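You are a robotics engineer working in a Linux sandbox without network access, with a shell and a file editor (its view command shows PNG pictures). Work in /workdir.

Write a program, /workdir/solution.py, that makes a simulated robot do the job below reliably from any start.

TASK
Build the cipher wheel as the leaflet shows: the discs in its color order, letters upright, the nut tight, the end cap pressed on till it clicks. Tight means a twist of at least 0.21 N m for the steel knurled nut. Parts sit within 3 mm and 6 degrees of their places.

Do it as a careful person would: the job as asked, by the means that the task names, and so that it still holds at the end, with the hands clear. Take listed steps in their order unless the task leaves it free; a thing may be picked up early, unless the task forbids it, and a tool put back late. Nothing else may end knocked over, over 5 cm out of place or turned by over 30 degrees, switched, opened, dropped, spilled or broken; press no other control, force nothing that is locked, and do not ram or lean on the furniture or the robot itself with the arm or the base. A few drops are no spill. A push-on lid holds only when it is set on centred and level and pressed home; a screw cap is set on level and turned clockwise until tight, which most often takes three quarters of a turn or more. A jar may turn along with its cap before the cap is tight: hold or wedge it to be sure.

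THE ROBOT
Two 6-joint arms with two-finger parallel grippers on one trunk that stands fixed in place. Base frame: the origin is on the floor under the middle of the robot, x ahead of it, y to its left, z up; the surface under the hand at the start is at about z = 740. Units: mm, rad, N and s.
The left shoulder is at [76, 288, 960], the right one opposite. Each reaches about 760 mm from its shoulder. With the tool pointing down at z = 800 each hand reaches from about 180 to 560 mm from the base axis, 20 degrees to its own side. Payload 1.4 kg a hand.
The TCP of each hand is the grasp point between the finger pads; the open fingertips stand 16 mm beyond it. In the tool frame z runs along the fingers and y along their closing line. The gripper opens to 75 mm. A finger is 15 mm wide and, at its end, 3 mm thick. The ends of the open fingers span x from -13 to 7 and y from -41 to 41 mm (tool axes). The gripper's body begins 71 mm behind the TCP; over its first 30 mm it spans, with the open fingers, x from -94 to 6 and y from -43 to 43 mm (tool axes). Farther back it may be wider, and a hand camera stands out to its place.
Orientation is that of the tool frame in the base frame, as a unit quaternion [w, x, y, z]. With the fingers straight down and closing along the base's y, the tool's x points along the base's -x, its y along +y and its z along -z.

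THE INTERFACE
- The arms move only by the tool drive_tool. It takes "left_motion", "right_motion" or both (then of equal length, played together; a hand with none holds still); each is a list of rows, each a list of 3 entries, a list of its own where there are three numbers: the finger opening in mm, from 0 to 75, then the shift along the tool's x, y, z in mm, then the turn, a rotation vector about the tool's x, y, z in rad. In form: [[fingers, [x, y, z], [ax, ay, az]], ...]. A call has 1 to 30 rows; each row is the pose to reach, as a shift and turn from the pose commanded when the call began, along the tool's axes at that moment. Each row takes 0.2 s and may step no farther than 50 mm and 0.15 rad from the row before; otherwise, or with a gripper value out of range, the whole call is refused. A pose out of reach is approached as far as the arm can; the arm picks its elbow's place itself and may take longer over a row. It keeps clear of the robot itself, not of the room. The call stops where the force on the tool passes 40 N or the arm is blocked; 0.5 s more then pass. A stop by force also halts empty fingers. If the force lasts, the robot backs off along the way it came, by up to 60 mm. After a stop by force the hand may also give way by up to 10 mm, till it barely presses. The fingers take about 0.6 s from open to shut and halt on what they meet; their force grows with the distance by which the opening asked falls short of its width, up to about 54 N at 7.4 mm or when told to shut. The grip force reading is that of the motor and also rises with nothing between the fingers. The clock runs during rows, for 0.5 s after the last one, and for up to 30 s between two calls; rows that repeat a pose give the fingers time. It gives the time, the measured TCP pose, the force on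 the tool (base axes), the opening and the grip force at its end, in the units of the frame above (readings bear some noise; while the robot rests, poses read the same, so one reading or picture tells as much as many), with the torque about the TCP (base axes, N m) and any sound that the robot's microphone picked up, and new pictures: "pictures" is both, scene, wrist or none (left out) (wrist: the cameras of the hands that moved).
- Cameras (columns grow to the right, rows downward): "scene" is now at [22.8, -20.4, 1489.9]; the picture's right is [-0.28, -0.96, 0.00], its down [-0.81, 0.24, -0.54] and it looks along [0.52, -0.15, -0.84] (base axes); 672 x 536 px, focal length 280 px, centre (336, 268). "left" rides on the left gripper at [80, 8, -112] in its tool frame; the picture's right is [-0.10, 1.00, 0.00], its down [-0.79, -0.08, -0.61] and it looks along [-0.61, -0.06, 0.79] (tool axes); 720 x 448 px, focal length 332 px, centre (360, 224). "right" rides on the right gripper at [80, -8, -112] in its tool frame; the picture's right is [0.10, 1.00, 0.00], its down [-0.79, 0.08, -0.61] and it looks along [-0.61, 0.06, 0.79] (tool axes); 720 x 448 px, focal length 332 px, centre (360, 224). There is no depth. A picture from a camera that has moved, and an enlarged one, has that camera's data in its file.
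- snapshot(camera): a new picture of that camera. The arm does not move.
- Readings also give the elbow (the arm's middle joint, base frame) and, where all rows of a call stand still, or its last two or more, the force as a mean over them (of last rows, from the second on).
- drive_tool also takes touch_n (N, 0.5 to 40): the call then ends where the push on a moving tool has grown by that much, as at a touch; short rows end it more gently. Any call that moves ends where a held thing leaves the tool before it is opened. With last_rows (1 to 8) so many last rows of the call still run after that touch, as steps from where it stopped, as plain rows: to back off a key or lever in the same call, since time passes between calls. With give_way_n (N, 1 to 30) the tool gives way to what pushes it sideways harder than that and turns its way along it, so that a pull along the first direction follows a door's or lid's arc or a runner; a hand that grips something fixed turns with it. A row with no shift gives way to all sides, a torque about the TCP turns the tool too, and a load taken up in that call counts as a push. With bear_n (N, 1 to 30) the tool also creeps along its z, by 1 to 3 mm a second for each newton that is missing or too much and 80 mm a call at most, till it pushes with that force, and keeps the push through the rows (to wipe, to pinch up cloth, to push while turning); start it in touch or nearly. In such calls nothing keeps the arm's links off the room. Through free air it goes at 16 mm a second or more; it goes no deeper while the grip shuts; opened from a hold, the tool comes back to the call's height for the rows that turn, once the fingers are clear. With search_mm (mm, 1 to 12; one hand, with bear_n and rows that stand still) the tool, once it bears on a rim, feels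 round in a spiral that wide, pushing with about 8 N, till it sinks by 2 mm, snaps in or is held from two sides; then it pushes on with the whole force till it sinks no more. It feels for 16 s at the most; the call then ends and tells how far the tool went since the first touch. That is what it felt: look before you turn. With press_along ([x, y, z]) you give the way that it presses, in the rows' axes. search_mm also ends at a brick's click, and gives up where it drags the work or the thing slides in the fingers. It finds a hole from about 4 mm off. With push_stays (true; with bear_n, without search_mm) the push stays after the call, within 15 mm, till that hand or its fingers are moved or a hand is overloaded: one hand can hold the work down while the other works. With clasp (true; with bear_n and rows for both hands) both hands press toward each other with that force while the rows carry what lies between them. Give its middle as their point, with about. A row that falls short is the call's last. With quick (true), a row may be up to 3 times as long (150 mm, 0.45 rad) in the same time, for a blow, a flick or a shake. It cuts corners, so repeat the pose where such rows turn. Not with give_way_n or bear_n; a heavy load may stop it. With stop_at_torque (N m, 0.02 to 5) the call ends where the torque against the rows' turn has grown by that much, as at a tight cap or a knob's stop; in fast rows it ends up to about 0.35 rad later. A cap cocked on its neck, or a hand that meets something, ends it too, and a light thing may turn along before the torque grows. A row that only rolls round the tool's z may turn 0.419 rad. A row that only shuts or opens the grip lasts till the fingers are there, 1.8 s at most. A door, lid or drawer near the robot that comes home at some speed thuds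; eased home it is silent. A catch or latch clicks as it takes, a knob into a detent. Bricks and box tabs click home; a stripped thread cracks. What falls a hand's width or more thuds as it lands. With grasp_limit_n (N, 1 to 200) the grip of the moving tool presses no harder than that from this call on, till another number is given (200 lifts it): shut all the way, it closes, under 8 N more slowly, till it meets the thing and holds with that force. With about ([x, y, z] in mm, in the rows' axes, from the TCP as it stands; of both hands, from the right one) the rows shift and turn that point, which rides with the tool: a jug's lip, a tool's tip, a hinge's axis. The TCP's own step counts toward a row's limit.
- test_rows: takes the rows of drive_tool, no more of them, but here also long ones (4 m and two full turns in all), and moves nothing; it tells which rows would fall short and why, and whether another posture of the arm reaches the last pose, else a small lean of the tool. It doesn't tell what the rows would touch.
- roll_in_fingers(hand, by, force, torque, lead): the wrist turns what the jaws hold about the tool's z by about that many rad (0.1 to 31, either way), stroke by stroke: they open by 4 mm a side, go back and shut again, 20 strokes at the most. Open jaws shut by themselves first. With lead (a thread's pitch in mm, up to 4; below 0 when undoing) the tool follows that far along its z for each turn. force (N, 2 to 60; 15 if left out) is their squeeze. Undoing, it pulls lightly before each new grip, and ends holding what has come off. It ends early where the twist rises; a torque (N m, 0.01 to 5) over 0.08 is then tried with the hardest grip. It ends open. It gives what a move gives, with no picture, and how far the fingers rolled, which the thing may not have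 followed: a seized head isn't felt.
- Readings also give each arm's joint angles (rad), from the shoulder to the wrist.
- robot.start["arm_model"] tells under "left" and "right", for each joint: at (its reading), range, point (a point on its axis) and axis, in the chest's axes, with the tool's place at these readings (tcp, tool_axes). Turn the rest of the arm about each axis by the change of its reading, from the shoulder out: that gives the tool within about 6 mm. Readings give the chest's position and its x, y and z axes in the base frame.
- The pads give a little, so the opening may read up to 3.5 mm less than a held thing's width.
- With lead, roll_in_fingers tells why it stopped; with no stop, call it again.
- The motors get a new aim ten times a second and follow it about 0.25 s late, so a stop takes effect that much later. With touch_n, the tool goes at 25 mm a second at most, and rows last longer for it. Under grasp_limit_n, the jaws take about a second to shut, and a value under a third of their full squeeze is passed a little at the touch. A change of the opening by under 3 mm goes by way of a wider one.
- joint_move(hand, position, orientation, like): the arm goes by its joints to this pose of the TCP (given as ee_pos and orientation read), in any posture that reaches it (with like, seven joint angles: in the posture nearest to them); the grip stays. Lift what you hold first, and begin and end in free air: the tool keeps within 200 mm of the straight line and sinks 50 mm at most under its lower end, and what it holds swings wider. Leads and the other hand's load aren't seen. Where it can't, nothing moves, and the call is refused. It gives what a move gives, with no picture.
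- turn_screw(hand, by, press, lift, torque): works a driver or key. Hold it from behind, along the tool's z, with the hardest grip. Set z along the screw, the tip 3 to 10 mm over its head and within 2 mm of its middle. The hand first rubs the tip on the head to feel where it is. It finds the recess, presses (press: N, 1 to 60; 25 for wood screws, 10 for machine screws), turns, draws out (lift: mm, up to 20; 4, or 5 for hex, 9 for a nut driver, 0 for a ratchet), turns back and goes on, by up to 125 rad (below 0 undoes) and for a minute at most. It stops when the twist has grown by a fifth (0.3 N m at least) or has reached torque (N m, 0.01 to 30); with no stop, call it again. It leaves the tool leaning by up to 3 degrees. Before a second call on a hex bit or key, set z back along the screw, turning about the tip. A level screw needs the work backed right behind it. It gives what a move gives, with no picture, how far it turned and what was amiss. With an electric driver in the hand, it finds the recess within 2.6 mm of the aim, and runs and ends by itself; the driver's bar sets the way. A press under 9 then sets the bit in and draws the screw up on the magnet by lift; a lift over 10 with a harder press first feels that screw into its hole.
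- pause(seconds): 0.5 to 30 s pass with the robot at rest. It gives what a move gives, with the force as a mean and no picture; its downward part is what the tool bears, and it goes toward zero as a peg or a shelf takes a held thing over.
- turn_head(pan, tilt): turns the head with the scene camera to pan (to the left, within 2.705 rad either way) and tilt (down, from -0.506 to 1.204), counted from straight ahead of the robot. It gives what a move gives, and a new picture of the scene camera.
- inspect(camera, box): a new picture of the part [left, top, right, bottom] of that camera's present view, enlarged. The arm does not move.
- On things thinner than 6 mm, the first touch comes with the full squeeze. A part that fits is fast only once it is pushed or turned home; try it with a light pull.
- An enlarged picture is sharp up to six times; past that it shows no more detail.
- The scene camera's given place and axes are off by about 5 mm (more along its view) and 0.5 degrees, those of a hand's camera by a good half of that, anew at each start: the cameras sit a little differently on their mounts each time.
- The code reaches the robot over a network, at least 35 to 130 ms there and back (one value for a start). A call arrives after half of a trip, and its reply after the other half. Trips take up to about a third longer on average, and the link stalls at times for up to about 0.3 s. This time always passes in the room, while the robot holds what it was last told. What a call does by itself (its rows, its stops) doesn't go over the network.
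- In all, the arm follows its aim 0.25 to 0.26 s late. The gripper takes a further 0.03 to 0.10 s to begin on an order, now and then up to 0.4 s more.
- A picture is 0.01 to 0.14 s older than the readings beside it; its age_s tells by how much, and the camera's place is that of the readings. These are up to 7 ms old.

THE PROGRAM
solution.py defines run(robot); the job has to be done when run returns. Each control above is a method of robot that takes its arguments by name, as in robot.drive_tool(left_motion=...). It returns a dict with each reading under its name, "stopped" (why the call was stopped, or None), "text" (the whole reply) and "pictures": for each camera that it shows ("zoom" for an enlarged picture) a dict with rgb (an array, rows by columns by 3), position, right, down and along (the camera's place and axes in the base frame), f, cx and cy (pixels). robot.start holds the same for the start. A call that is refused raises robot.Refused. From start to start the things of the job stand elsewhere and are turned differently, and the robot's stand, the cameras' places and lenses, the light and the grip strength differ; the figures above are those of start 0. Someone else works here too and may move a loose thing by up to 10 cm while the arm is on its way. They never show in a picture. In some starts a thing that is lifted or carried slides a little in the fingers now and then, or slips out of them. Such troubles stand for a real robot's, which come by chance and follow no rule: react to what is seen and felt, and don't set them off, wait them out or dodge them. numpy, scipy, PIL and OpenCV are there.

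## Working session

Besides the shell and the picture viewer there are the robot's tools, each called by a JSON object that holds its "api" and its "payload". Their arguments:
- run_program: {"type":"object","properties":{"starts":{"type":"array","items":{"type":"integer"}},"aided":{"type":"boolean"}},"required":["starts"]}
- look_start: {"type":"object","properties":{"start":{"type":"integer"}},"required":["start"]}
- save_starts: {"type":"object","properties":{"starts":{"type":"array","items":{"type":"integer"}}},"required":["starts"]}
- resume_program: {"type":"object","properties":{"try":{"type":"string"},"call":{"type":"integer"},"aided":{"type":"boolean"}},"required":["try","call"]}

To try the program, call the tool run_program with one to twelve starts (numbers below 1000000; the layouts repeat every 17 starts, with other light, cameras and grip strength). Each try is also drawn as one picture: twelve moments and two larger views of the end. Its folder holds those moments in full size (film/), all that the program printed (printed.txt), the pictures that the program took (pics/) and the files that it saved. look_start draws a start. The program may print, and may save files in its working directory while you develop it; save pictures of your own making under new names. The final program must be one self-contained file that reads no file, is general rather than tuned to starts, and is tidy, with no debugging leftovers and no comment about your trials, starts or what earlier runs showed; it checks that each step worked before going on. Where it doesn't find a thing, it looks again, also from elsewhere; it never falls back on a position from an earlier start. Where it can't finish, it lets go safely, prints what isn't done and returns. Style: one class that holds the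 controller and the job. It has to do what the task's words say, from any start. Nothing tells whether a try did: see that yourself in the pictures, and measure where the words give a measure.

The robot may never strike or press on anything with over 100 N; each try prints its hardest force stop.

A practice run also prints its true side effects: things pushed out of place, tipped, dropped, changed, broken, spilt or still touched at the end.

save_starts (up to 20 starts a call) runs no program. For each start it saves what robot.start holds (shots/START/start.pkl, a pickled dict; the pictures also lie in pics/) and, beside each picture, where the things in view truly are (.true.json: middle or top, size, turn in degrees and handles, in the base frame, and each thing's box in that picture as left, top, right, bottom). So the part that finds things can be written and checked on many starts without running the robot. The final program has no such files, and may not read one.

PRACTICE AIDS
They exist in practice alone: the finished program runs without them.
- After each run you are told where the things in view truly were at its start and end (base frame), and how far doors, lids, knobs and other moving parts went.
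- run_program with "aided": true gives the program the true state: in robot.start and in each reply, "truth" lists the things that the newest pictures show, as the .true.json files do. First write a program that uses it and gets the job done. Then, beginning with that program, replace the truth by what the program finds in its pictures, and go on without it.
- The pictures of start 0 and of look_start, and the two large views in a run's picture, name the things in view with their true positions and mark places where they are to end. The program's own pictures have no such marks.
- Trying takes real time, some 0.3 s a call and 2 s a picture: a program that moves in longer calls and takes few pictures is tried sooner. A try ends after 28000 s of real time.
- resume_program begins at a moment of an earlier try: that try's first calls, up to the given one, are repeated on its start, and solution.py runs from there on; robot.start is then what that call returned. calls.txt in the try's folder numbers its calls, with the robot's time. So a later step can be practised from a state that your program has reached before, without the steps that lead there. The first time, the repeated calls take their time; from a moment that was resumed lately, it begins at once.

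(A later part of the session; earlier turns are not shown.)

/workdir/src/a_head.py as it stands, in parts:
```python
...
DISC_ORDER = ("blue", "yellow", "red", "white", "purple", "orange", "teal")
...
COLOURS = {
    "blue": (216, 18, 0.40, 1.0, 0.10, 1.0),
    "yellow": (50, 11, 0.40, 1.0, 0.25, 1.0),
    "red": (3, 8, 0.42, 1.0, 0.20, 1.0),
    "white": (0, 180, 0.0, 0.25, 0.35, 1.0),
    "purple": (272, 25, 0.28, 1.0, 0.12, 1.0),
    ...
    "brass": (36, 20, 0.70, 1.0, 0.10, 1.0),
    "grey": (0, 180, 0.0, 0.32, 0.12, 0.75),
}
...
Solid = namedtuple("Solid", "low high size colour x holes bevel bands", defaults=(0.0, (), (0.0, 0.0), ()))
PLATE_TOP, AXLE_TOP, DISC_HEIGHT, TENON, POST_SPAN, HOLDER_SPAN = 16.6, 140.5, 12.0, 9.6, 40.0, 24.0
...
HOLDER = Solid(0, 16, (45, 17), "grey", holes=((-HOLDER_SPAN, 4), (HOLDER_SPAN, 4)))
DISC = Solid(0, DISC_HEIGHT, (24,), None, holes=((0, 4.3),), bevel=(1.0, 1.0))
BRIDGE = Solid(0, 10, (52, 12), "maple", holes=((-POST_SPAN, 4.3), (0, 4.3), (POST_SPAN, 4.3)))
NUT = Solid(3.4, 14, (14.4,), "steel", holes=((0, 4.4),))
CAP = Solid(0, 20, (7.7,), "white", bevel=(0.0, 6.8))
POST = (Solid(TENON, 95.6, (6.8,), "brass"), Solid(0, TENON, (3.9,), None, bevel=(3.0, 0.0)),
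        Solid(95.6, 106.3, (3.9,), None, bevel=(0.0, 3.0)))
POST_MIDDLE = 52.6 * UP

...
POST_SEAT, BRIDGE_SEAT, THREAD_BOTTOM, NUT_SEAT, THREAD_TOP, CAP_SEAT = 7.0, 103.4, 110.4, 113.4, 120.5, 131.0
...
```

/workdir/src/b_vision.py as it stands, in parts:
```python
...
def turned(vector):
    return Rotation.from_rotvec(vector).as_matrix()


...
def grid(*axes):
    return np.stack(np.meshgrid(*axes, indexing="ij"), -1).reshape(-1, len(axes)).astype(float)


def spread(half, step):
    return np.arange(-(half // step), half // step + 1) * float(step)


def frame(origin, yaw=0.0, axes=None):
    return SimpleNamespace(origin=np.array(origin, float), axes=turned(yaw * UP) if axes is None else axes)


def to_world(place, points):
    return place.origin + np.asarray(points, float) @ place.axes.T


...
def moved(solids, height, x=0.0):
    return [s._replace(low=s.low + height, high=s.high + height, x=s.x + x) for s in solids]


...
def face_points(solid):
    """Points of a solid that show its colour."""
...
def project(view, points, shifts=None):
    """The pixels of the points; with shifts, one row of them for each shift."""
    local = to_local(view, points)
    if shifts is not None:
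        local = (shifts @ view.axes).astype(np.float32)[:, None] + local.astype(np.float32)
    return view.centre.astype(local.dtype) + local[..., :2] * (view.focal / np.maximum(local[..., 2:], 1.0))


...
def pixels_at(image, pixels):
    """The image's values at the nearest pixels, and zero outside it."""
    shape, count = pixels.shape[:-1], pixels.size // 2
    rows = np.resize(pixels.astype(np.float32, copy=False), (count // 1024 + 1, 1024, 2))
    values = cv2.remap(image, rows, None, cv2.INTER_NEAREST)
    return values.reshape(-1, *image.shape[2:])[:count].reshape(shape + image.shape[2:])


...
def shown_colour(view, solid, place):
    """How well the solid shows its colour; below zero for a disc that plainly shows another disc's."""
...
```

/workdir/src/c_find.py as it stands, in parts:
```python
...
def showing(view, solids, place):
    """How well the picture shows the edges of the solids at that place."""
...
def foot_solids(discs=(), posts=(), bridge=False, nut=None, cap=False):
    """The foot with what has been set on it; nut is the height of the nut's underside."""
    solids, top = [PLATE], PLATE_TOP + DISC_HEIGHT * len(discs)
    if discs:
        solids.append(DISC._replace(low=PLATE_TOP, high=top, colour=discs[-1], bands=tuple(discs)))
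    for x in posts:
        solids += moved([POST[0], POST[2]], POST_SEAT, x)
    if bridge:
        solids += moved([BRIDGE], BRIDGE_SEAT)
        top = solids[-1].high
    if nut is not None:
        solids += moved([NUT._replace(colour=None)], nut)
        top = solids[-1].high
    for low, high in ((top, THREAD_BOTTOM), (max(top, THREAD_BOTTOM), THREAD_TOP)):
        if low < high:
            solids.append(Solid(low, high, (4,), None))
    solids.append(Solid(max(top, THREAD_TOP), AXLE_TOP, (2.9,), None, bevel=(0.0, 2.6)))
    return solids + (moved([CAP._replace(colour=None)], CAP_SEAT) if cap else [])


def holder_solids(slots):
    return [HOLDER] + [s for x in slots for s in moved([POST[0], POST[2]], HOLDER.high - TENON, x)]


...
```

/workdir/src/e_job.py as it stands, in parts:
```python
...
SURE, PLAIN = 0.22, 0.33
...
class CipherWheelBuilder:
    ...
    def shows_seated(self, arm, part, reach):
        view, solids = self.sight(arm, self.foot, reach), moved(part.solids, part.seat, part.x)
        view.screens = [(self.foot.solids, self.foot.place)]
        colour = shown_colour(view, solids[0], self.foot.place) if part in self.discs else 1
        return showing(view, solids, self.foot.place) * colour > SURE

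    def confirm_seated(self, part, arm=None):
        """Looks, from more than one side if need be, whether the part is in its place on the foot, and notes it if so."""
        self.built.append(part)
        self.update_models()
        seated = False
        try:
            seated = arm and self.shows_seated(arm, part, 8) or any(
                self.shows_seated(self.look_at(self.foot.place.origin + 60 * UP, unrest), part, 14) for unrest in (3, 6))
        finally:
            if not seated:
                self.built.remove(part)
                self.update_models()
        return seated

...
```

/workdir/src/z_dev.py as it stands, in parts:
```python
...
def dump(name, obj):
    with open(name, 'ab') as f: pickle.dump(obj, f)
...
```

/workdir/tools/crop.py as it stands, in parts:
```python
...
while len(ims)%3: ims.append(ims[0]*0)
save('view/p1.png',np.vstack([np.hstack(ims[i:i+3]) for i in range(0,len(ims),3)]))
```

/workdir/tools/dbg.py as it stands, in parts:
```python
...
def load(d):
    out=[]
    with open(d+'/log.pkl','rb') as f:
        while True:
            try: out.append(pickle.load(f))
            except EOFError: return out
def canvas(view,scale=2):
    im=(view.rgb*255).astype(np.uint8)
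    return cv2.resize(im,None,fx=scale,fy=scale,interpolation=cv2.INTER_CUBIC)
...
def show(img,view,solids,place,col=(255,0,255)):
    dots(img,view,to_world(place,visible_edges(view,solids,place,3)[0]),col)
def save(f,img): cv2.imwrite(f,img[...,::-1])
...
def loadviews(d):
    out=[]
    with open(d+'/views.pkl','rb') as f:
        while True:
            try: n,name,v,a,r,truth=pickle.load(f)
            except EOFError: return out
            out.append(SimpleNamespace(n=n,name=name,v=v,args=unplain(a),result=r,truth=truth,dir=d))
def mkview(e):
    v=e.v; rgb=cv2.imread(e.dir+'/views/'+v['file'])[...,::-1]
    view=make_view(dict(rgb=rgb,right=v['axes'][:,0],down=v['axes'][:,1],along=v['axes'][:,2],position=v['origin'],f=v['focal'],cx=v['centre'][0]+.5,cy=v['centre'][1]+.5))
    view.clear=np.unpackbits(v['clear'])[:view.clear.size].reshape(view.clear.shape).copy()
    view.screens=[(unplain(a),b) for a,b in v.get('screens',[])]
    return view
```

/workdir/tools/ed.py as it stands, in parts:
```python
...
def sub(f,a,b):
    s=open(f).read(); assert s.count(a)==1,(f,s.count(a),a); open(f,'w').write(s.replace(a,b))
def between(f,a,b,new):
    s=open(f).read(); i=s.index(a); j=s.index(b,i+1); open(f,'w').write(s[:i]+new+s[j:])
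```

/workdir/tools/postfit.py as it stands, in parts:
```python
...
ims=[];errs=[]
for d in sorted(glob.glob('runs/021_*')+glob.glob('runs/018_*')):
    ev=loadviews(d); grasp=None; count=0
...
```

View /workdir/runs/025_start3005/film.png

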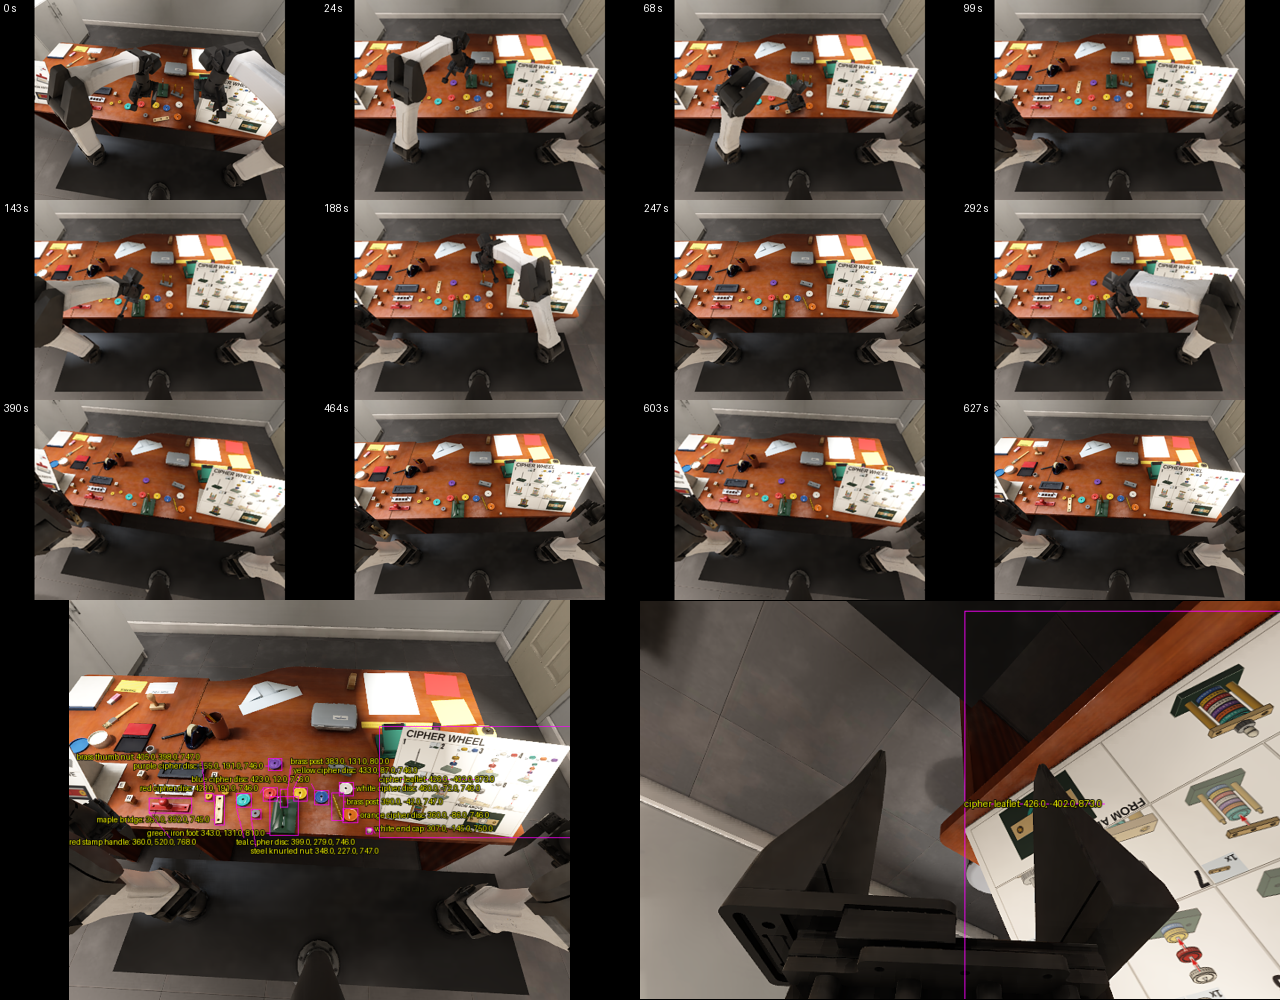

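```bash
cd /workdir && sed -n '101,150p;191,290p' runs/025_start3005/log.txt | grep -v 'search_table [^g]' | sed -e 's/  */ /g' | cut -c1-170
```

```text
 38 100.5 == get_ready
 38 100.5 - require foot
 38 100.5 - require foot
 38 100.5 - require post holder
 38 100.5 - require bridge
 38 100.5 - require nut
 38 100.5 - require end cap
 38 100.5 site [350. 130. 740.] from [571.2 60. 740. ] ['nut']
 38 100.5 == relay nut
 38 100.5 plan left cost 3.4 tilt 5 take yaw -22
 39 108.9 drive l 15 [346.1 163.5 805.2] gap 51.8 F [-1.1, 0.3, 0.7] M [0.0, -0.02, 0.03] 
 39 108.9 locate steel m 0.67 q 0.76 d [-2.4 -0.4 1.2] yaw -0.0 lean [0.5 0. ] 0.2s
 39 108.9 locate steel m 0.66 q 0.75 d [-2.6 0.2 1.8] yaw -0.0 lean [ 0.2 -1.8] 0.2s
 39 108.9 locate steel m 0.67 q 0.74 d [-3.3 0.1 2.5] yaw 1.4 lean [ 1.8 -0.8] 0.1s
 39 108.9 locate steel m 0.67 q 0.74 d [-2.9 -0.5 1.7] yaw -0.5 lean [1.8 1. ] 0.1s
 39 108.9 locate steel m 0.66 q 0.65 d [ 0.4 -3.5 -3.3] yaw -0.8 lean [-1.1 7.7] 0.1s
 39 108.9 locate steel m 0.65 q 0.75 d [-0.3 -2.1 -1.8] yaw 0.7 lean [-1.7 3.5] 0.1s
 39 108.9 locate steel m 0.59 q 0.52 d [ 3.2 -0.4 -4.3] yaw 0.1 lean [-9.4 -5.3] 0.1s
 39 108.9 - grasp left nut
 40 110.9 drive l 2 [343.9 164. 780.9] gap 51.8 F [-1.2, 0.3, 0.6] M [0.0, 0.02, -0.04] 
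 41 113.0 drive l 7 {'touch_n': 4} [344.4 164.6 757.1] gap 51.8 F [-0.6, -0.8, 2.3] M [-0.06, 0.08, 0.0] TOUCH row 7 
 41 113.0 locate steel m 0.60 q 0.62 d [ 1.1 -0.1 0.1] yaw 0.0 lean [-0. -0.1] 0.2s
 42 114.5 drive l 2 [344.2 163.1 759.8] gap 28.6 F [-0.1, -0.1, -0.5] M [0.0, -0.02, 0.03] 
 43 115.9 drive l 4 [344.2 163.9 787.6] gap 28.6 F [0.5, -0.3, -1.7] M [0.01, 0.0, 0.02] 
 43 115.9 fit_held m 0.53 q 0.65 d [-0.9 -0.1 -0.4] rot [-0. -0.3 -0. ] 0.2s
 43 115.9 - put_down left
 43 115.9 put yaw (-75, 1.6)
 44 118.7 drive l 9 [346.4 227.8 790.7] gap 28.6 F [1.2, -1.0, -0.2] M [0.03, -0.04, 0.05] 
 45 121.1 drive l 10 {'touch_n': 4} [346.6 228. 758.4] gap 28.6 F [1.2, 0.0, 0.5] M [-0.01, 0.03, 0.0] TOUCH row 9 
 45 121.1 - release left
 46 122.1 drive l 1 [346.6 227.9 758.5] gap 43.6 F [-0.5, -0.9, -0.7] M [-0.01, 0.03, -0.01] 
 47 123.5 drive l 4 [346.2 228.4 801. ] gap 43.6 F [-0.8, 0.0, -1.1] M [-0.02, 0.04, 0.02] 
 47 123.5 locate steel m 0.69 q 0.77 d [0.2 1.6 1.5] yaw -0.0 lean [ 0.1 -0.2] 0.2s
 47 123.5 plan left cost 4.1 tilt 25 take yaw -19
 48 128.3 drive l 13 [561.5 55. 867.2] gap 49.8 F [-3.5, 1.8, 0.0] M [-0.01, -0.02, -0.03] 
 48 128.3 locate_foot m 0.60 e 0.64 q 0.69 d [-0.2 -1. 1.2] yaw 0.1 lean [ 0.1 -0.3] 2.3s
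 48 128.3 - grasp left foot
 49 131.4 drive l 1 [563.1 55.4 865.7] gap 49.8 F [-1.9, 1.5, 0.2] M [0.01, 0.01, -0.02] 
 50 133.0 drive l 5 {'touch_n': 4} [562.5 55. 844.6] gap 49.8 F [-2.8, 1.5, 0.9] M [-0.04, 0.03, -0.01] 
 50 133.0 locate green m 0.60 q 0.68 d [-0.3 -0.3 0.7] yaw -0.1 lean [-0.1 0.1] 0.4s
 51 134.8 drive l 2 [562.1 54.5 845.6] gap 7.8 F [-1.1, 2.3, 0.0] M [-0.31, 0.0, 0.01] 
 52 136.4 drive l 5 [550.7 59.3 873.8] gap 7.8 F [-1.0, -0.5, -12.9] M [-0.05, 0.01, 0.0] 
 52 136.4 - put_down left
 52 136.4 put yaw (-19, 2.2)
 53 142.6 drive l 16 [338.2 129.5 866.6] gap 7.8 F [-1.7, 1.1, -12.5] M [-0.01, 0.04, 0.04] 
 54 144.5 drive l 7 {'touch_n': 10} [337.8 128.8 844.5] gap 7.8 F [1.4, 0.6, -3.0] M [-0.24, 0.15, 0.01] TOUCH row 6 
 54 144.5 - release left
 55 145.9 drive l 1 [337.6 128.6 844.4] gap 23.7 F [-0.6, -0.2, -0.2] M [-0.01, -0.03, -0.03] 
 56 147.5 drive l 5 [339.2 128.1 906.6] gap 23.7 F [1.0, 0.6, -1.0] M [-0.03, -0.05, 0.01] 
 56 147.5 locate_foot m 0.65 e 0.71 q 0.85 d [ 1. -0.4 -1.5] yaw -0.3 lean [-0.1 0.3] 1.3s
 69 181.8 == add second post
 69 181.8 - require foot
 69 181.8 - has_landed_well second post
 69 181.8 - fetch second post
 69 181.8 - require post holder
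 69 181.8 plan right cost 4.5 tilt 30 take yaw 21
 70 187.6 drive r 16 [546.2 -33.3 892.7] gap 30.1 F [0.7, 1.2, 0.0] M [-0.04, 0.01, 0.01] 
 70 187.6 locate grey m 0.44 q 0.62 d [-0.6 -2.4 -1. ] yaw -0.3 lean [-0.5 0.9] 0.4s
 70 187.6 - grasp right second post
 71 188.9 drive r 1 [548.9 -35.6 883. ] gap 30.1 F [-2.1, -1.1, -0.8] M [-0.03, 0.02, -0.02] 
 72 190.8 drive r 7 {'touch_n': 4} [548.2 -35.9 848.8] gap 30.1 F [-0.8, 0.0, 0.4] M [-0.03, 0.0, 0.02] 
 72 190.8 locate grey m 0.55 q 0.64 d [ 0.2 0.8 -1.2] yaw 0.2 lean [-0.9 0.7] 0.3s
 73 192.4 drive r 2 [547.8 -35.1 848.5] gap 12.8 F [-1.1, -0.5, 0.6] M [0.0, 0.01, -0.02] 
 74 193.8 drive r 4 [546.6 -36.4 872.1] gap 12.8 F [0.1, 0.5, -1.9] M [-0.02, -0.02, -0.03] 
 74 193.8 fit_held_post q 0.56 d [0.4 1.4 0.3] rot [-0.8 0.3 0.5] 0.1s
 74 193.8 put yaw (61, 2.3)
 74 193.8 - peek right second post
 74 193.8 EXP drop second post 6 19
 75 199.6 drive r 19 [301.2 128.9 880.2] gap 0.2 F [-0.5, -1.8, 0.4] M [0.0, 0.01, -0.02] ['heard: thud']
 75 199.6 !! peek the second post has slipped out of the fingers
 75 199.6 == back_off
 76 200.6 drive r 1 [301.6 129. 879.7] gap 8.0 F [0.0, -0.9, -1.0] M [-0.02, 0.01, -0.01] 
 77 201.8 drive r 3 [301.9 129.8 903.5] gap 8.0 F [0.0, 1.2, -0.2] M [0.05, -0.03, -0.04] 
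 77 201.8 == survey
 78 206.6 drive r 18 [ 221.5 -396.4 975.5] gap 8.0 F [0.6, -0.5, -0.3] M [-0.02, -0.03, -0.05] 
 79 207.8 drive r 3 [ 157.8 -439. 951.4] gap 8.0 F [-1.2, 0.4, 1.1] M [0.01, -0.01, -0.01] 
 82 208.8 search_table green 0.60@347,134 0.15@299,134 0.4s
 82 208.8 search_table green 0.07@691,-237 0.07@650,-224 0.4s
 82 208.8 search_table grey 0.50@495,489 0.39@495,505 0.3s
 82 208.8 search_table grey 0.74@546,-49 0.28@552,-32 1.1s
 82 208.8 == add second post
 82 208.8 - require foot
 82 208.8 - has_landed_well second post
 82 208.8 - confirm_seated second post
 82 208.8 - look_at
 83 219.9 drive l 17 [300.1 155.2 978.6] gap 75.0 F [1.5, -0.7, 0.4] M [-0.01, 0.03, 0.0] 
 83 219.9 locate_foot m 0.35 e 0.47 q 0.59 d [-2.7 -0.7 -2.1] yaw -0.8 lean [0.3 0.2] 1.7s
 83 219.9 showing -0.06 0.0s
 83 219.9 - look_at
 84 224.3 drive l 10 [275.3 106.4 978. ] gap 75.0 F [-1.7, 0.3, 0.4] M [-0.02, -0.02, 0.01] 
 84 224.3 locate_foot m 0.47 e 0.58 q 0.73 d [-1. 0.7 -0. ] yaw 0.4 lean [ 0.4 -0.4] 1.8s
 84 224.3 showing 0.23 0.0s
 84 224.3 == add bridge
 84 224.3 - require foot
 84 224.3 - has_landed_well bridge
 84 224.3 - fetch bridge
 84 224.3 - require bridge
 84 224.3 plan left cost 0.2 tilt 5 take yaw -1
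 85 229.3 drive l 11 [515.8 293.5 804.4] gap 45.1 F [-1.4, 0.2, -0.3] M [-0.01, -0.01, 0.02] 
 85 229.3 locate maple m 0.84 q 0.96 d [ 0.1 3. -1.7] yaw -0.4 lean [-0.6 -0. ] 0.5s
 85 229.3 - grasp left bridge
 86 230.8 drive l 2 [515.1 294.1 774.5] gap 45.1 F [2.0, 0.1, -0.2] M [0.0, 0.02, 0.02] 
 87 232.7 drive l 6 {'touch_n': 4} [515.2 293.4 757. ] gap 45.1 F [-1.0, -0.6, 0.4] M [0.0, 0.01, 0.05] TOUCH row 6 
 87 232.7 locate maple m 0.71 q 0.90 d [-0.4 -0.3 -0.3] yaw 0.0 lean [-0.6 -0.1] 0.1s
 88 234.1 drive l 2 [514.9 294. 757.7] gap 23.3 F [-1.0, 0.1, 0.2] M [-0.03, 0.03, 0.0] 
 89 235.5 drive l 4 [515.3 294.6 786.2] gap 23.3 F [2.9, 0.1, -1.0] M [-0.02, 0.02, -0.02] 
 89 235.5 fit_held m 0.66 q 0.86 d [-0.5 0.1 -0.8] rot [-0.6 -0.8 -0.2] 0.3s
 89 235.5 put yaw (0, 0.1)
 89 235.5 - peek left bridge
 90 239.3 drive l 11 [339.7 153.7 915.2] gap 23.3 F [0.4, -0.3, 0.1] M [0.0, 0.02, -0.02] 
 90 239.3 fit_held m 0.61 q 0.80 d [ 0.1 0. -0.1] rot [-0.1 0.2 0.1] 0.2s
 90 239.3 locate_foot m 0.21 e 0.42 q 0.52 d [ 0.9 0.6 -1. ] yaw 0.1 lean [0.2 0.1] 1.2s
 90 239.3 search_table green 0.20@347,134 0.13@306,134 0.2s
 90 239.3 locate_foot m 0.21 e 0.42 q 0.52 d [ 0. -0.2 -1. ] yaw -0.1 lean [0.2 0.1] 0.8s
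 90 239.3 locate_foot m 0.14 e 0.31 q 0.40 d [-0.2 -0.2 -1.2] yaw -0.4 lean [1. 0.3] 0.8s
 90 239.3 !! sight the foot is not where it was seen
 90 239.3 == back_off
 91 243.8 drive l 3 [339.6 152.7 940. ] gap 23.3 F [-0.4, 0.6, -1.7] M [-0.06, 0.03, -0.01] 
 91 243.8 == survey
 92 246.4 drive l 10 [156.8 439.2 950.2] gap 23.3 F [-0.5, -0.7, -0.8] M [0.01, 0.04, 0.0] 
 95 247.4 search_table green 0.41@347,134 0.11@306,134 0.7s
 95 247.4 search_table green 0.06@693,-237 0.05@650,-225 0.6s
 95 247.4 search_table grey 0.39@496,488 0.29@496,507 0.3s
 95 247.4 search_table grey 0.74@546,-49 0.28@552,-32 0.6s
 95 247.4 == add bridge
 95 247.4 - require foot
 95 247.4 - has_landed_well bridge
 95 247.4 - fetch bridge
 95 247.4 put yaw (0, 0.9)
 95 247.4 - peek left bridge
 96 254.1 drive l 12 [340.5 153.7 917.5] gap 23.3 F [-0.6, 0.2, 0.1] M [0.0, 0.0, 0.01] 
 96 254.1 fit_held m 0.62 q 0.79 d [ 0.1 0. -0.1] rot [-0.1 0.2 0.1] 0.2s
 96 254.1 locate_foot m 0.19 e 0.41 q 0.53 d [ 0.6 0.1 -1.1] yaw -0.2 lean [-0.1 -0. ] 1.2s
 96 254.1 search_table green 0.19@347,134 0.13@306,134 0.2s
 96 254.1 locate_foot m 0.19 e 0.41 q 0.53 d [ 0.5 -0.1 -1.1] yaw 0.0 lean [-0.1 -0. ] 0.8s
 96 254.1 locate_foot m 0.14 e 0.33 q 0.42 d [ 0. -0.1 -1.1] yaw -0.4 lean [ 1.2 -0.1] 0.8s
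```

```bash
cd /workdir && cat tools/dbg.py; cat tools/mkbench.py | head -40; ls runs | tail -50 | tr '\n' ' '
```

```text
import sys,pickle,glob,json,time,numpy as np,cv2,math
np.set_printoptions(precision=2,suppress=True,linewidth=170)
for f in sorted(glob.glob('/workdir/src/[a-y]_*.py')): exec(compile(open(f).read(),f,'exec'))
def load(d):
    out=[]
    with open(d+'/log.pkl','rb') as f:
        while True:
            try: out.append(pickle.load(f))
            except EOFError: return out
def canvas(view,scale=2):
    im=(view.rgb*255).astype(np.uint8)
    return cv2.resize(im,None,fx=scale,fy=scale,interpolation=cv2.INTER_CUBIC)
def dots(img,view,P,col=(255,0,255),r=12):
    scale=img.shape[0]/view.rgb.shape[0]
    for u in (project(view,P)+.5)*scale-.5:
        if abs(u).max()<1e4: cv2.circle(img,(int(u[0]*16),int(u[1]*16)),r,col,-1,cv2.LINE_AA,4)
def show(img,view,solids,place,col=(255,0,255)):
    dots(img,view,to_world(place,visible_edges(view,solids,place,3)[0]),col)
def save(f,img): cv2.imwrite(f,img[...,::-1])
def qm(q): return Rotation.from_quat([q[1],q[2],q[3],q[0]]).as_matrix()
def unplain(x):
    if isinstance(x,tuple) and len(x)==2 and x[0]=='Solid': return Solid(*x[1])
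    if isinstance(x,list): return [unplain(v) for v in x]
    return x
def loadviews(d):
    out=[]
    with open(d+'/views.pkl','rb') as f:
        while True:
            try: n,name,v,a,r,truth=pickle.load(f)
            except EOFError: return out
            out.append(SimpleNamespace(n=n,name=name,v=v,args=unplain(a),result=r,truth=truth,dir=d))
def mkview(e):
    v=e.v; rgb=cv2.imread(e.dir+'/views/'+v['file'])[...,::-1]
    view=make_view(dict(rgb=rgb,right=v['axes'][:,0],down=v['axes'][:,1],along=v['axes'][:,2],position=v['origin'],f=v['focal'],cx=v['centre'][0]+.5,cy=v['centre'][1]+.5))
    view.clear=np.unpackbits(v['clear'])[:view.clear.size].reshape(view.clear.shape).copy()
    view.screens=[(unplain(a),b) for a,b in v.get('screens',[])]
    return view
exec(open('tools/dbg.py').read())
import os
out=[]
for d in sorted(glob.glob('runs/01[68]_*')+glob.glob('runs/02*')):
    if not os.path.exists(d+'/views.pkl'): continue
    try: ev=loadviews(d)
    except Exception as e: print(d,e); continue
    held={}
    seen=set()
    for e in ev:
        if e.name in('fit_held','fit_held_post'): held[e.n]=e
        if e.name=='locate' and e.args[0][0].colour=='green' and e.n in held and e.n not in seen:
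            seen.add(e.n); h=held[e.n]; s=h.args[1]
            if s[0].colour=='green': continue
            key={'steel':'knurled','brass':'brass post','maple':'bridge'}.get(s[0].colour, 'end cap' if s[0].size[0]<10 else s[0].colour+' cipher')
            c=[t for t in e.truth if key in t['name']]; f=[t for t in e.truth if 'foot' in t['name']]
            if not c or not f: continue
            mid=to_world(h.result,max(x.high for x in s)/2*UP)
            c=min(c,key=lambda t:np.linalg.norm(np.subtract(t['centre'],mid))); f=f[0]
            if np.linalg.norm(np.subtract(c['centre'],mid))>40 or f['tilt']>0: continue
            sol=e.args[0]
            nd=next((round((x.high-x.low)/12) for x in sol if x.size==(24,)),0)
            posts=sorted({x.x for x in sol if x.colour=='brass'}); bridge=any(x.colour=='maple' for x in sol)
            nut=next((x.low-3.4 for x in sol if x.size==(14.4,)),None)
            out.append(dict(dir=d,n=e.n,v=e.v,key=key,nd=nd,posts=posts,bridge=bridge,nut=nut,guess=e.args[1],args=e.args[2:],mid=mid,rel=np.subtract(c['centre'],[*f['centre'][:2],740]),yaw=f['yaw']*DEGREE,old=e.result))
pickle.dump(out,open('dev/bench.pkl','wb'))
import collections; print(len(out),collections.Counter((b['key'],b['args'][0]) for b in out))
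014_start35 015_start34 016_start22 016_start24 016_start34 016_start35 017_start35 018_start36 018_start37 018_start38 018_start40 018_start42 018_start43 018_start44 018_start52 020_start52 021_start36 021_start40 021_start43 021_start45 021_start46 021_start47 021_start48 021_start52 022_start39 022_start41 022_start46 022_start48 022_start49 022_start50 022_start51 022_start54 023_start2004 023_start2007 023_start2010 023_start2011 024_start55 024_start56 024_start57 024_start59 024_start63 024_start67 024_start69 024_start70 025_start3000 025_start3001 025_start3002 025_start3003 025_start3004 025_start3005 
```

```bash
cd /workdir && cat > tools/seatbench.py <<'E'
exec(open('tools/dbg.py').read())
import os, collections
rows=[]
def kind(s):
    if s[0].size==(24,): return 'disc'
    return {'brass':'post','maple':'bridge','steel':'nut','white':'cap'}[s[0].colour]
KEY=dict(post='brass post',bridge='bridge',nut='knurled',cap='end cap')
def seated(truth,solids,place):
    k=kind(solids); key=KEY.get(k,solids[0].colour+' cipher')
    f=[t for t in truth if 'foot' in t['name']]
    if not f: return None
    mid=to_world(place,[solids[0].x,0,(min(s.low for s in solids)+max(s.high for s in solids))/2])
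    mid[:2]+=np.array(f[0]['centre'][:2])-place.origin[:2]
    return any(np.linalg.norm(np.subtract(t['centre'],mid))<9 for t in truth if key in t['name'])
for d in sorted(glob.glob('runs/018_*')+glob.glob('runs/02*')):
    if not os.path.exists(d+'/views.pkl'): continue
    try: ev=loadviews(d)
    except Exception as e: continue
    cnt=collections.Counter(e.n for e in ev if e.name=='showing')
    for e in ev:
        if e.name!='showing' or cnt[e.n]>1: continue
        solids,place=e.args[:2]
        if solids[0].colour is None: continue
        view=mkview(e)
        if not view.screens: continue
        foot=view.screens[0][0]
        nd=next((round((x.high-x.low)/12) for x in foot if x.size==(24,)),0)
        posts=sorted({x.x for x in foot if x.colour=='brass'}); bridge=any(x.colour=='maple' for x in foot)
        nut=any(x.size==(14.4,) for x in foot); k=kind(solids)
        cands=[(solids,foot)]
        discs=list(DISC_ORDER[:nd])
        if k=='disc' and nd<7: cands.append((moved([DISC._replace(colour=DISC_ORDER[nd])],PLATE_TOP+12*nd),foot_solids(list(DISC_ORDER[:nd+1]))))
        if k=='disc' and nd==7 or k=='post' and len(posts)==1:
            for x in {-40.,40.}-set(posts): cands.append((moved(POST,POST_SEAT,x),foot_solids(discs,posts+[x])))
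        if k=='post' and len(posts)==2: cands.append((moved([BRIDGE],BRIDGE_SEAT),foot_solids(discs,posts,True)))
        if k=='bridge': cands.append((moved([NUT],THREAD_TOP),foot_solids(discs,posts,True,THREAD_TOP)))
        if k=='nut': cands.append((moved([CAP],CAP_SEAT),foot_solids(discs,posts,True,THREAD_TOP,True)))
        for s,f in cands:
            view.screens=[(f,place)]
            rows.append(dict(dir=d,n=e.n,v=e.v,solids=plain_s if (plain_s:=[tuple(x) for x in s]) else None,foot=[tuple(x) for x in f],place=place,kind=kind(s),true=seated(e.truth,s,place),show=showing(view,s,place),col=shown_colour(view,s[0],place)))
pickle.dump(rows,open('dev/seat.pkl','wb'))
for k in ('disc','post','bridge','nut','cap'):
    for t in (True,False):
        r=[x for x in rows if x['kind']==k and x['true']==t]
        if r: print(k,t,len(r),'show',np.percentile([x['show'] for x in r],[0,5,50,95,100]),'col',np.percentile([x['col'] for x in r],[0,5,50,95,100]),'prod',np.percentile([x['col']*x['show'] for x in r],[0,5,50,95,100]))
E
timeout 560 python3 tools/seatbench.py
```

```text
disc True 190 show [0.52 0.58 0.7  0.78 0.81] col [0.71 0.78 0.99 1.   1.  ] prod [0.4  0.5  0.66 0.77 0.81]
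disc False 207 show [-0.14 -0.06  0.35  0.54  0.76] col [-0.5  -0.5  -0.5   0.33  1.  ] prod [-0.38 -0.27 -0.17 -0.01  0.55]
post True 45 show [0.26 0.29 0.49 0.6  0.64] col [0. 0. 0. 0. 0.] prod [0. 0. 0. 0. 0.]
post False 210 show [-0.23 -0.13 -0.    0.12  0.23] col [0.   0.   0.   0.83 1.  ] prod [-0.11 -0.01  0.    0.    0.08]
bridge True 20 show [0.61 0.61 0.69 0.74 0.78] col [0.97 0.99 1.   1.   1.  ] prod [0.61 0.61 0.69 0.74 0.78]
bridge False 27 show [-0.14 -0.12  0.    0.12  0.15] col [0.   0.   0.   0.08 0.1 ] prod [-0.01 -0.    0.    0.    0.01]
nut True 20 show [0.43 0.46 0.55 0.63 0.69] col [0.91 1.   1.   1.   1.  ] prod [0.43 0.45 0.55 0.63 0.69]
nut False 20 show [-0.07 -0.07 -0.03  0.11  0.17] col [0.   0.   0.1  0.7  0.74] prod [-0.05 -0.03 -0.    0.04  0.04]
cap True 18 show [0.39 0.4  0.63 0.71 0.78] col [0. 0. 0. 0. 0.] prod [0. 0. 0. 0. 0.]
cap False 20 show [-0.05 -0.05  0.11  0.28  0.28] col [0. 0. 0. 0. 0.] prod [0. 0. 0. 0. 0.]
```

```bash
cd /workdir && cat > tools/seatbench2.py <<'E'
exec(open('tools/dbg.py').read())
rows=pickle.load(open('dev/seat.pkl','rb'))
for r in rows:
    if r['kind']=='disc' and not r['true'] and r['show']*r['col']>0.05: print(r['dir'],r['n'],r['solids'][0][3],round(r['show'],2),round(r['col'],2))
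res=[];cache={}
for r in rows:
    if r['kind'] not in('post','cap'): continue
    key=(r['dir'],r['n'])
    if key not in cache: cache={key:mkview(SimpleNamespace(v=r['v'],dir=r['dir']))}
    view=cache[key];s=[Solid(*x) for x in r['solids']];f=[Solid(*x) for x in r['foot']];place=r['place']
    rest=[x for x in f if not any(abs(x.low-y.low)<1e-6 and x.x==y.x and x.size==y.size for y in s)]
    view.screens=[(rest,place)]
    col=shown_colour(view,s[0],place)
    base=to_world(place,[s[0].x,0,POST_SEAT])
    best=-1
    for lean in grid(spread(.02,.01),spread(.02,.01),[0]):
        R=turned(lean);best=max(best,showing(view,s,frame(base+R@(place.origin-base),axes=R@place.axes)))
    view.screens=[(f,place)]
    res.append((r['kind'],r['true'],r['show'],best,col,r['dir'],r['n']))
pickle.dump(res,open('dev/seat2.pkl','wb'))
for k in('post','cap'):
  for t in(True,False):
    a=np.array([x[2:5] for x in res if x[0]==k and x[1]==t]);P=[0,5,50,95,100]
    print(k,t,len(a),'show',np.percentile(a[:,0],P),'best',np.percentile(a[:,1],P),'col',np.percentile(a[:,2],P),'\n   show*col',np.percentile(a[:,0]*a[:,2],P),'best*col',np.percentile(a[:,1]*a[:,2],P))
E
timeout 560 python3 tools/seatbench2.py
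```

```text
runs/018_start36 86 yellow 0.55 1.0
runs/018_start36 97 red 0.52 1.0
runs/018_start36 112 white 0.53 1.0
runs/018_start40 58 yellow -0.11 -0.5
post True 45 show [0.26 0.29 0.49 0.6  0.64] best [0.26 0.31 0.5  0.6  0.64] col [0. 0. 1. 1. 1.] 
   show*col [0.   0.   0.43 0.6  0.64] best*col [0.   0.   0.43 0.6  0.64]
post False 210 show [-0.23 -0.13 -0.    0.12  0.23] best [-0.19 -0.11  0.01  0.16  0.24] col [0.   0.   0.52 1.   1.  ] 
   show*col [-0.11 -0.08 -0.    0.09  0.12] best*col [-0.1  -0.05  0.    0.12  0.15]
cap True 18 show [0.39 0.4  0.63 0.71 0.78] best [0.48 0.51 0.64 0.73 0.78] col [1. 1. 1. 1. 1.] 
   show*col [0.39 0.4  0.63 0.71 0.78] best*col [0.48 0.51 0.64 0.73 0.78]
cap False 20 show [-0.05 -0.05  0.11  0.28  0.28] best [0.01 0.04 0.24 0.37 0.46] col [0.16 0.28 0.75 1.   1.  ] 
   show*col [-0.04 -0.04  0.05  0.17  0.25] best*col [0.01 0.03 0.15 0.26 0.33]
```

```bash
cd /workdir && cat > tools/seatshow.py <<'E'
exec(open('tools/dbg.py').read())
rows=[r for r in pickle.load(open('dev/seat.pkl','rb')) if r['kind'] in('post','cap')]
res=pickle.load(open('dev/seat2.pkl','rb'))
pos=sorted([i for i,x in enumerate(res) if x[0]=='post' and x[1]],key=lambda i:res[i][2]*(.5+res[i][4]))[:8]
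neg=sorted([i for i,x in enumerate(res) if x[0]=='post' and not x[1]],key=lambda i:-res[i][2])[:4]
ims=[]
for i in pos+neg:
    r=rows[i];view=mkview(SimpleNamespace(v=r['v'],dir=r['dir']));s=[Solid(*x) for x in r['solids']];view.screens=[([Solid(*x) for x in r['foot']],r['place'])]
    im=canvas(view,2);show(im,view,s,r['place'])
    c=(project(view,to_world(r['place'],[[s[0].x,0,80]]))[0]*2).astype(int);im=np.pad(im,((200,200),(200,200),(0,0)))[c[1]:c[1]+400,c[0]+20:c[0]+380].copy()
    cv2.putText(im,'%s %.2f c%.1f %s'%(res[i][1],res[i][2],res[i][4],r['dir'][5:]),(2,14),0,.5,(255,255,0),1);ims.append(im)
save('view/p1.png',np.vstack([np.hstack(ims[k:k+4]) for k in(0,4,8)]))
E
python3 tools/seatshow.py
```

```text
(no output)
```

View /workdir/view/p1.png

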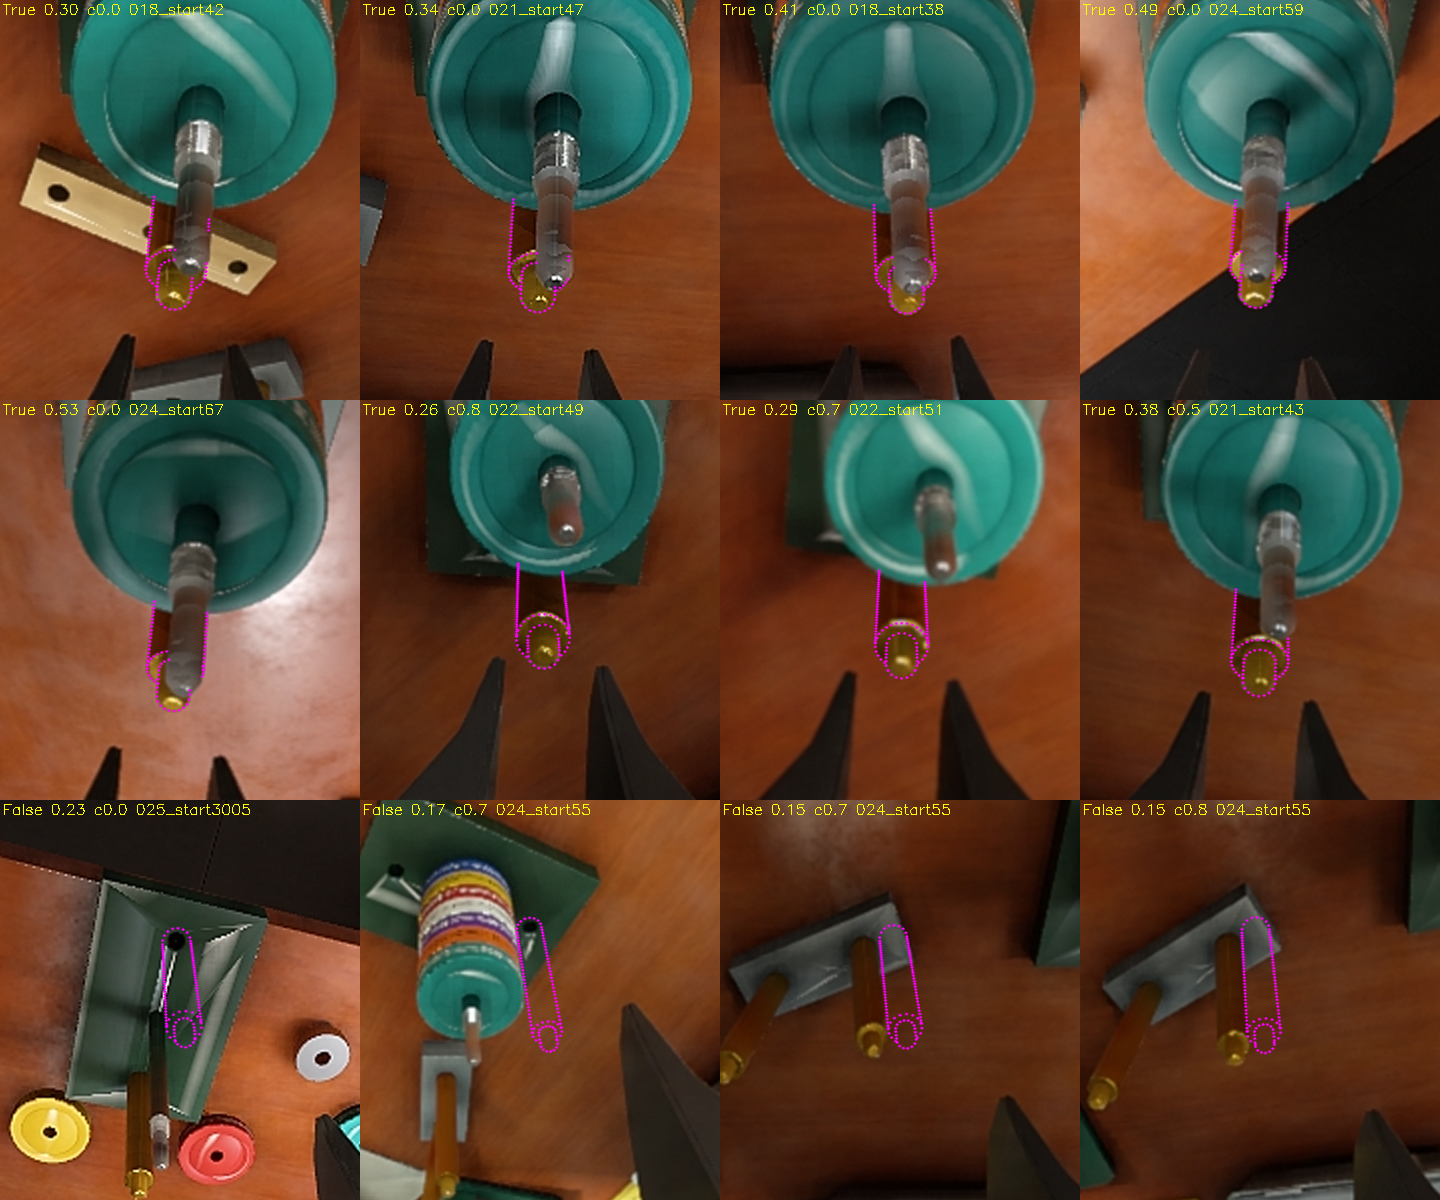

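```bash
cd /workdir && cat > tools/seatbench3.py <<'E'
exec(open('tools/dbg.py').read())
rows=pickle.load(open('dev/seat.pkl','rb'))
COLOURS['gold']=(46,9,0.45,1.0,0.15,1.0)
res=[];cache={}
for r in rows:
    if r['kind']!='post': continue
    key=(r['dir'],r['n'])
    if key not in cache: cache={key:mkview(SimpleNamespace(v=r['v'],dir=r['dir']))}
    view=cache[key];s=[Solid(*x) for x in r['solids']];f=[Solid(*x) for x in r['foot']];place=r['place']
    view.screens=[]
    t=s[-1]._replace(colour='gold')
    hsv=np.median(pixels_at(view.hsv,project(view,to_world(place,face_points(t)))),0)
    res.append((r['true'],r['show'],shown_colour(view,t,place),*hsv))
a=np.array(res,float);P=[0,5,25,50,75,95,100]
for t in(1,0):
    b=a[a[:,0]==t]
    for k,n in enumerate('show col hue sat val'.split()): print(t,n,np.percentile(b[:,k+1],P))
    print(t,'prod',np.percentile(b[:,1]*b[:,2],P))
E
timeout 560 python3 tools/seatbench3.py
```

```text
1 show [0.26 0.29 0.39 0.49 0.55 0.6  0.64]
1 col [0.31 0.45 0.79 0.92 1.   1.   1.  ]
1 hue [30.99 34.04 36.37 38.77 41.07 43.68 48.46]
1 sat [0.25 0.46 0.8  0.86 0.9  0.92 0.93]
1 val [0.31 0.35 0.4  0.49 0.55 0.7  0.83]
1 prod [0.17 0.2  0.31 0.39 0.47 0.58 0.64]
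0 show [-0.23 -0.13 -0.06 -0.    0.03  0.12  0.23]
0 col [0.   0.   0.   0.   0.   0.   0.75]
0 hue [  0.     0.    18.51  20.62  23.08 114.91 312.31]
0 sat [0.   0.   0.44 0.76 0.8  0.86 0.9 ]
0 val [0.   0.   0.28 0.35 0.48 0.63 0.87]
0 prod [-0.04  0.    0.    0.    0.    0.    0.  ]
```

```bash
cd /workdir && python3 - <<'E'
exec(open('tools/ed.py').read())
sub(A,'''    "grey": (0, 180''','''    "gold": (42, 9, 0.45, 1.0, 0.15, 1.0),
    "grey": (0, 180''')
sub(A,'''        Solid(95.6, 106.3, (3.9,), None, bevel=(0.0, 3.0)))
''','''        Solid(95.6, 106.3, (3.9,), "gold", bevel=(0.0, 3.0)))
# What shows of a post that stands in a hole.
SET_POST = (POST[0], POST[2]._replace(colour=None))
''')
sub(C,"solids += moved([POST[0], POST[2]], POST_SEAT, x)","solids += moved(SET_POST, POST_SEAT, x)")
sub(C,"moved([POST[0], POST[2]], HOLDER.high - TENON, x)","moved(SET_POST, HOLDER.high - TENON, x)")
between(E,"        view.screens = [(self.foot.solids, self.foot.place)]\n        colour","\n    def confirm_seated",'''        colour = shown_colour(view, solids[-1], self.foot.place)
        view.screens = [(self.foot.solids, self.foot.place)]
        return showing(view, solids, self.foot.place) * colour > (SURE / 2 if part in self.posts else SURE)
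''')
E
grep -n -A8 'def shows_seated' src/e_job.py; cat tools/ed.py; grep -h -A6 '== add first post' runs/022_start46/log.txt runs/024_start63/log.txt | grep plan; ls runs/025_start3004/pics | head -30; sed -n 1,48p runs/025_start3004/log.txt | grep -E 'search_table|lean .* shift' | cut -c1-120
```

```text
360:    def shows_seated(self, arm, part, reach):
361-        view, solids = self.sight(arm, self.foot, reach), moved(part.solids, part.seat, part.x)
362-        colour = shown_colour(view, solids[-1], self.foot.place)
363-        view.screens = [(self.foot.solids, self.foot.place)]
364-        return showing(view, solids, self.foot.place) * colour > (SURE / 2 if part in self.posts else SURE)
365-
366-    def confirm_seated(self, part, arm=None):
367-        """Looks, from more than one side if need be, whether the part is in its place on the foot, and notes it if so."""
368-        self.built.append(part)
A,B,C,D,E,Z=['/workdir/src/'+f for f in ('a_head.py','b_vision.py','c_find.py','d_plan.py','e_job.py','z_dev.py')]
def sub(f,a,b):
    s=open(f).read(); assert s.count(a)==1,(f,s.count(a),a); open(f,'w').write(s.replace(a,b))
def between(f,a,b,new):
    s=open(f).read(); i=s.index(a); j=s.index(b,i+1); open(f,'w').write(s[:i]+new+s[j:])
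137 360.9     plan right cost 3.2 tilt 15 take yaw 20
000_left.json
000_left.png
000_right.json
000_right.png
000_scene.json
000_scene.png
005_scene.json
005_scene.png
006_zoom.json
006_zoom.png
007_zoom.json
007_zoom.png
008_left.json
008_left.png
014_right.json
014_right.png
018_scene.json
018_scene.png
019_zoom.json
019_zoom.png
020_zoom.json
020_zoom.png
021_right.json
021_right.png
027_scene.json
027_scene.png
028_zoom.json
028_zoom.png
029_zoom.json
029_zoom.png
  6  11.5     search_table green 0.61@413,4 0.07@419,51 0.6s
  6  11.5     search_table green 0.58@413,5 0.17@541,-269 0.9s
  6  11.5     search_table grey 0.13@368,473 0.09@339,453 0.7s
  6  11.5     search_table grey 0.59@391,-150 0.20@589,-280 2.2s
  6  11.5     search_table maple 0.71@292,-7 0.32@284,32 0.3s
  6  11.5     search_table maple 0.79@293,-7 0.38@290,6 1.2s
  6  11.5     search_table steel 0.74@216,128 0.30@338,388 0.2s
  6  11.5     search_table steel 0.35@550,-359 0.34@366,-329 0.3s
  6  11.5     search_table white 0.74@223,222 0.37@337,390 0.2s
  6  11.5     search_table white 0.57@550,-355 0.32@557,-395 0.2s
  7  24.4     lean [-6.  -1.9  0. ] shift [ -4.9 -25.1  -1.5]
 10  40.9     lean [-0.2 -1.3  0.7] shift [-0.9 -7.8 -2.1]
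 15  51.9     search_table green 0.60@413,4 0.07@448,-2 0.5s
 15  51.9     search_table green 0.58@413,5 0.14@503,-232 0.9s
 15  51.9     search_table grey 0.13@368,473 0.09@341,458 0.7s
 15  51.9     search_table grey 0.59@391,-150 0.20@588,-276 2.0s
 15  51.9     search_table maple 0.71@292,-7 0.32@284,32 0.3s
 15  51.9     search_table maple 0.79@293,-6 0.38@290,6 0.8s
 15  51.9     search_table steel 0.74@216,128 0.36@336,385 0.1s
 15  51.9     search_table steel 0.35@550,-359 0.33@366,-329 0.2s
 15  51.9     search_table white 0.75@223,222 0.40@337,389 0.1s
 15  51.9     search_table white 0.56@550,-355 0.29@557,-395 0.1s
```

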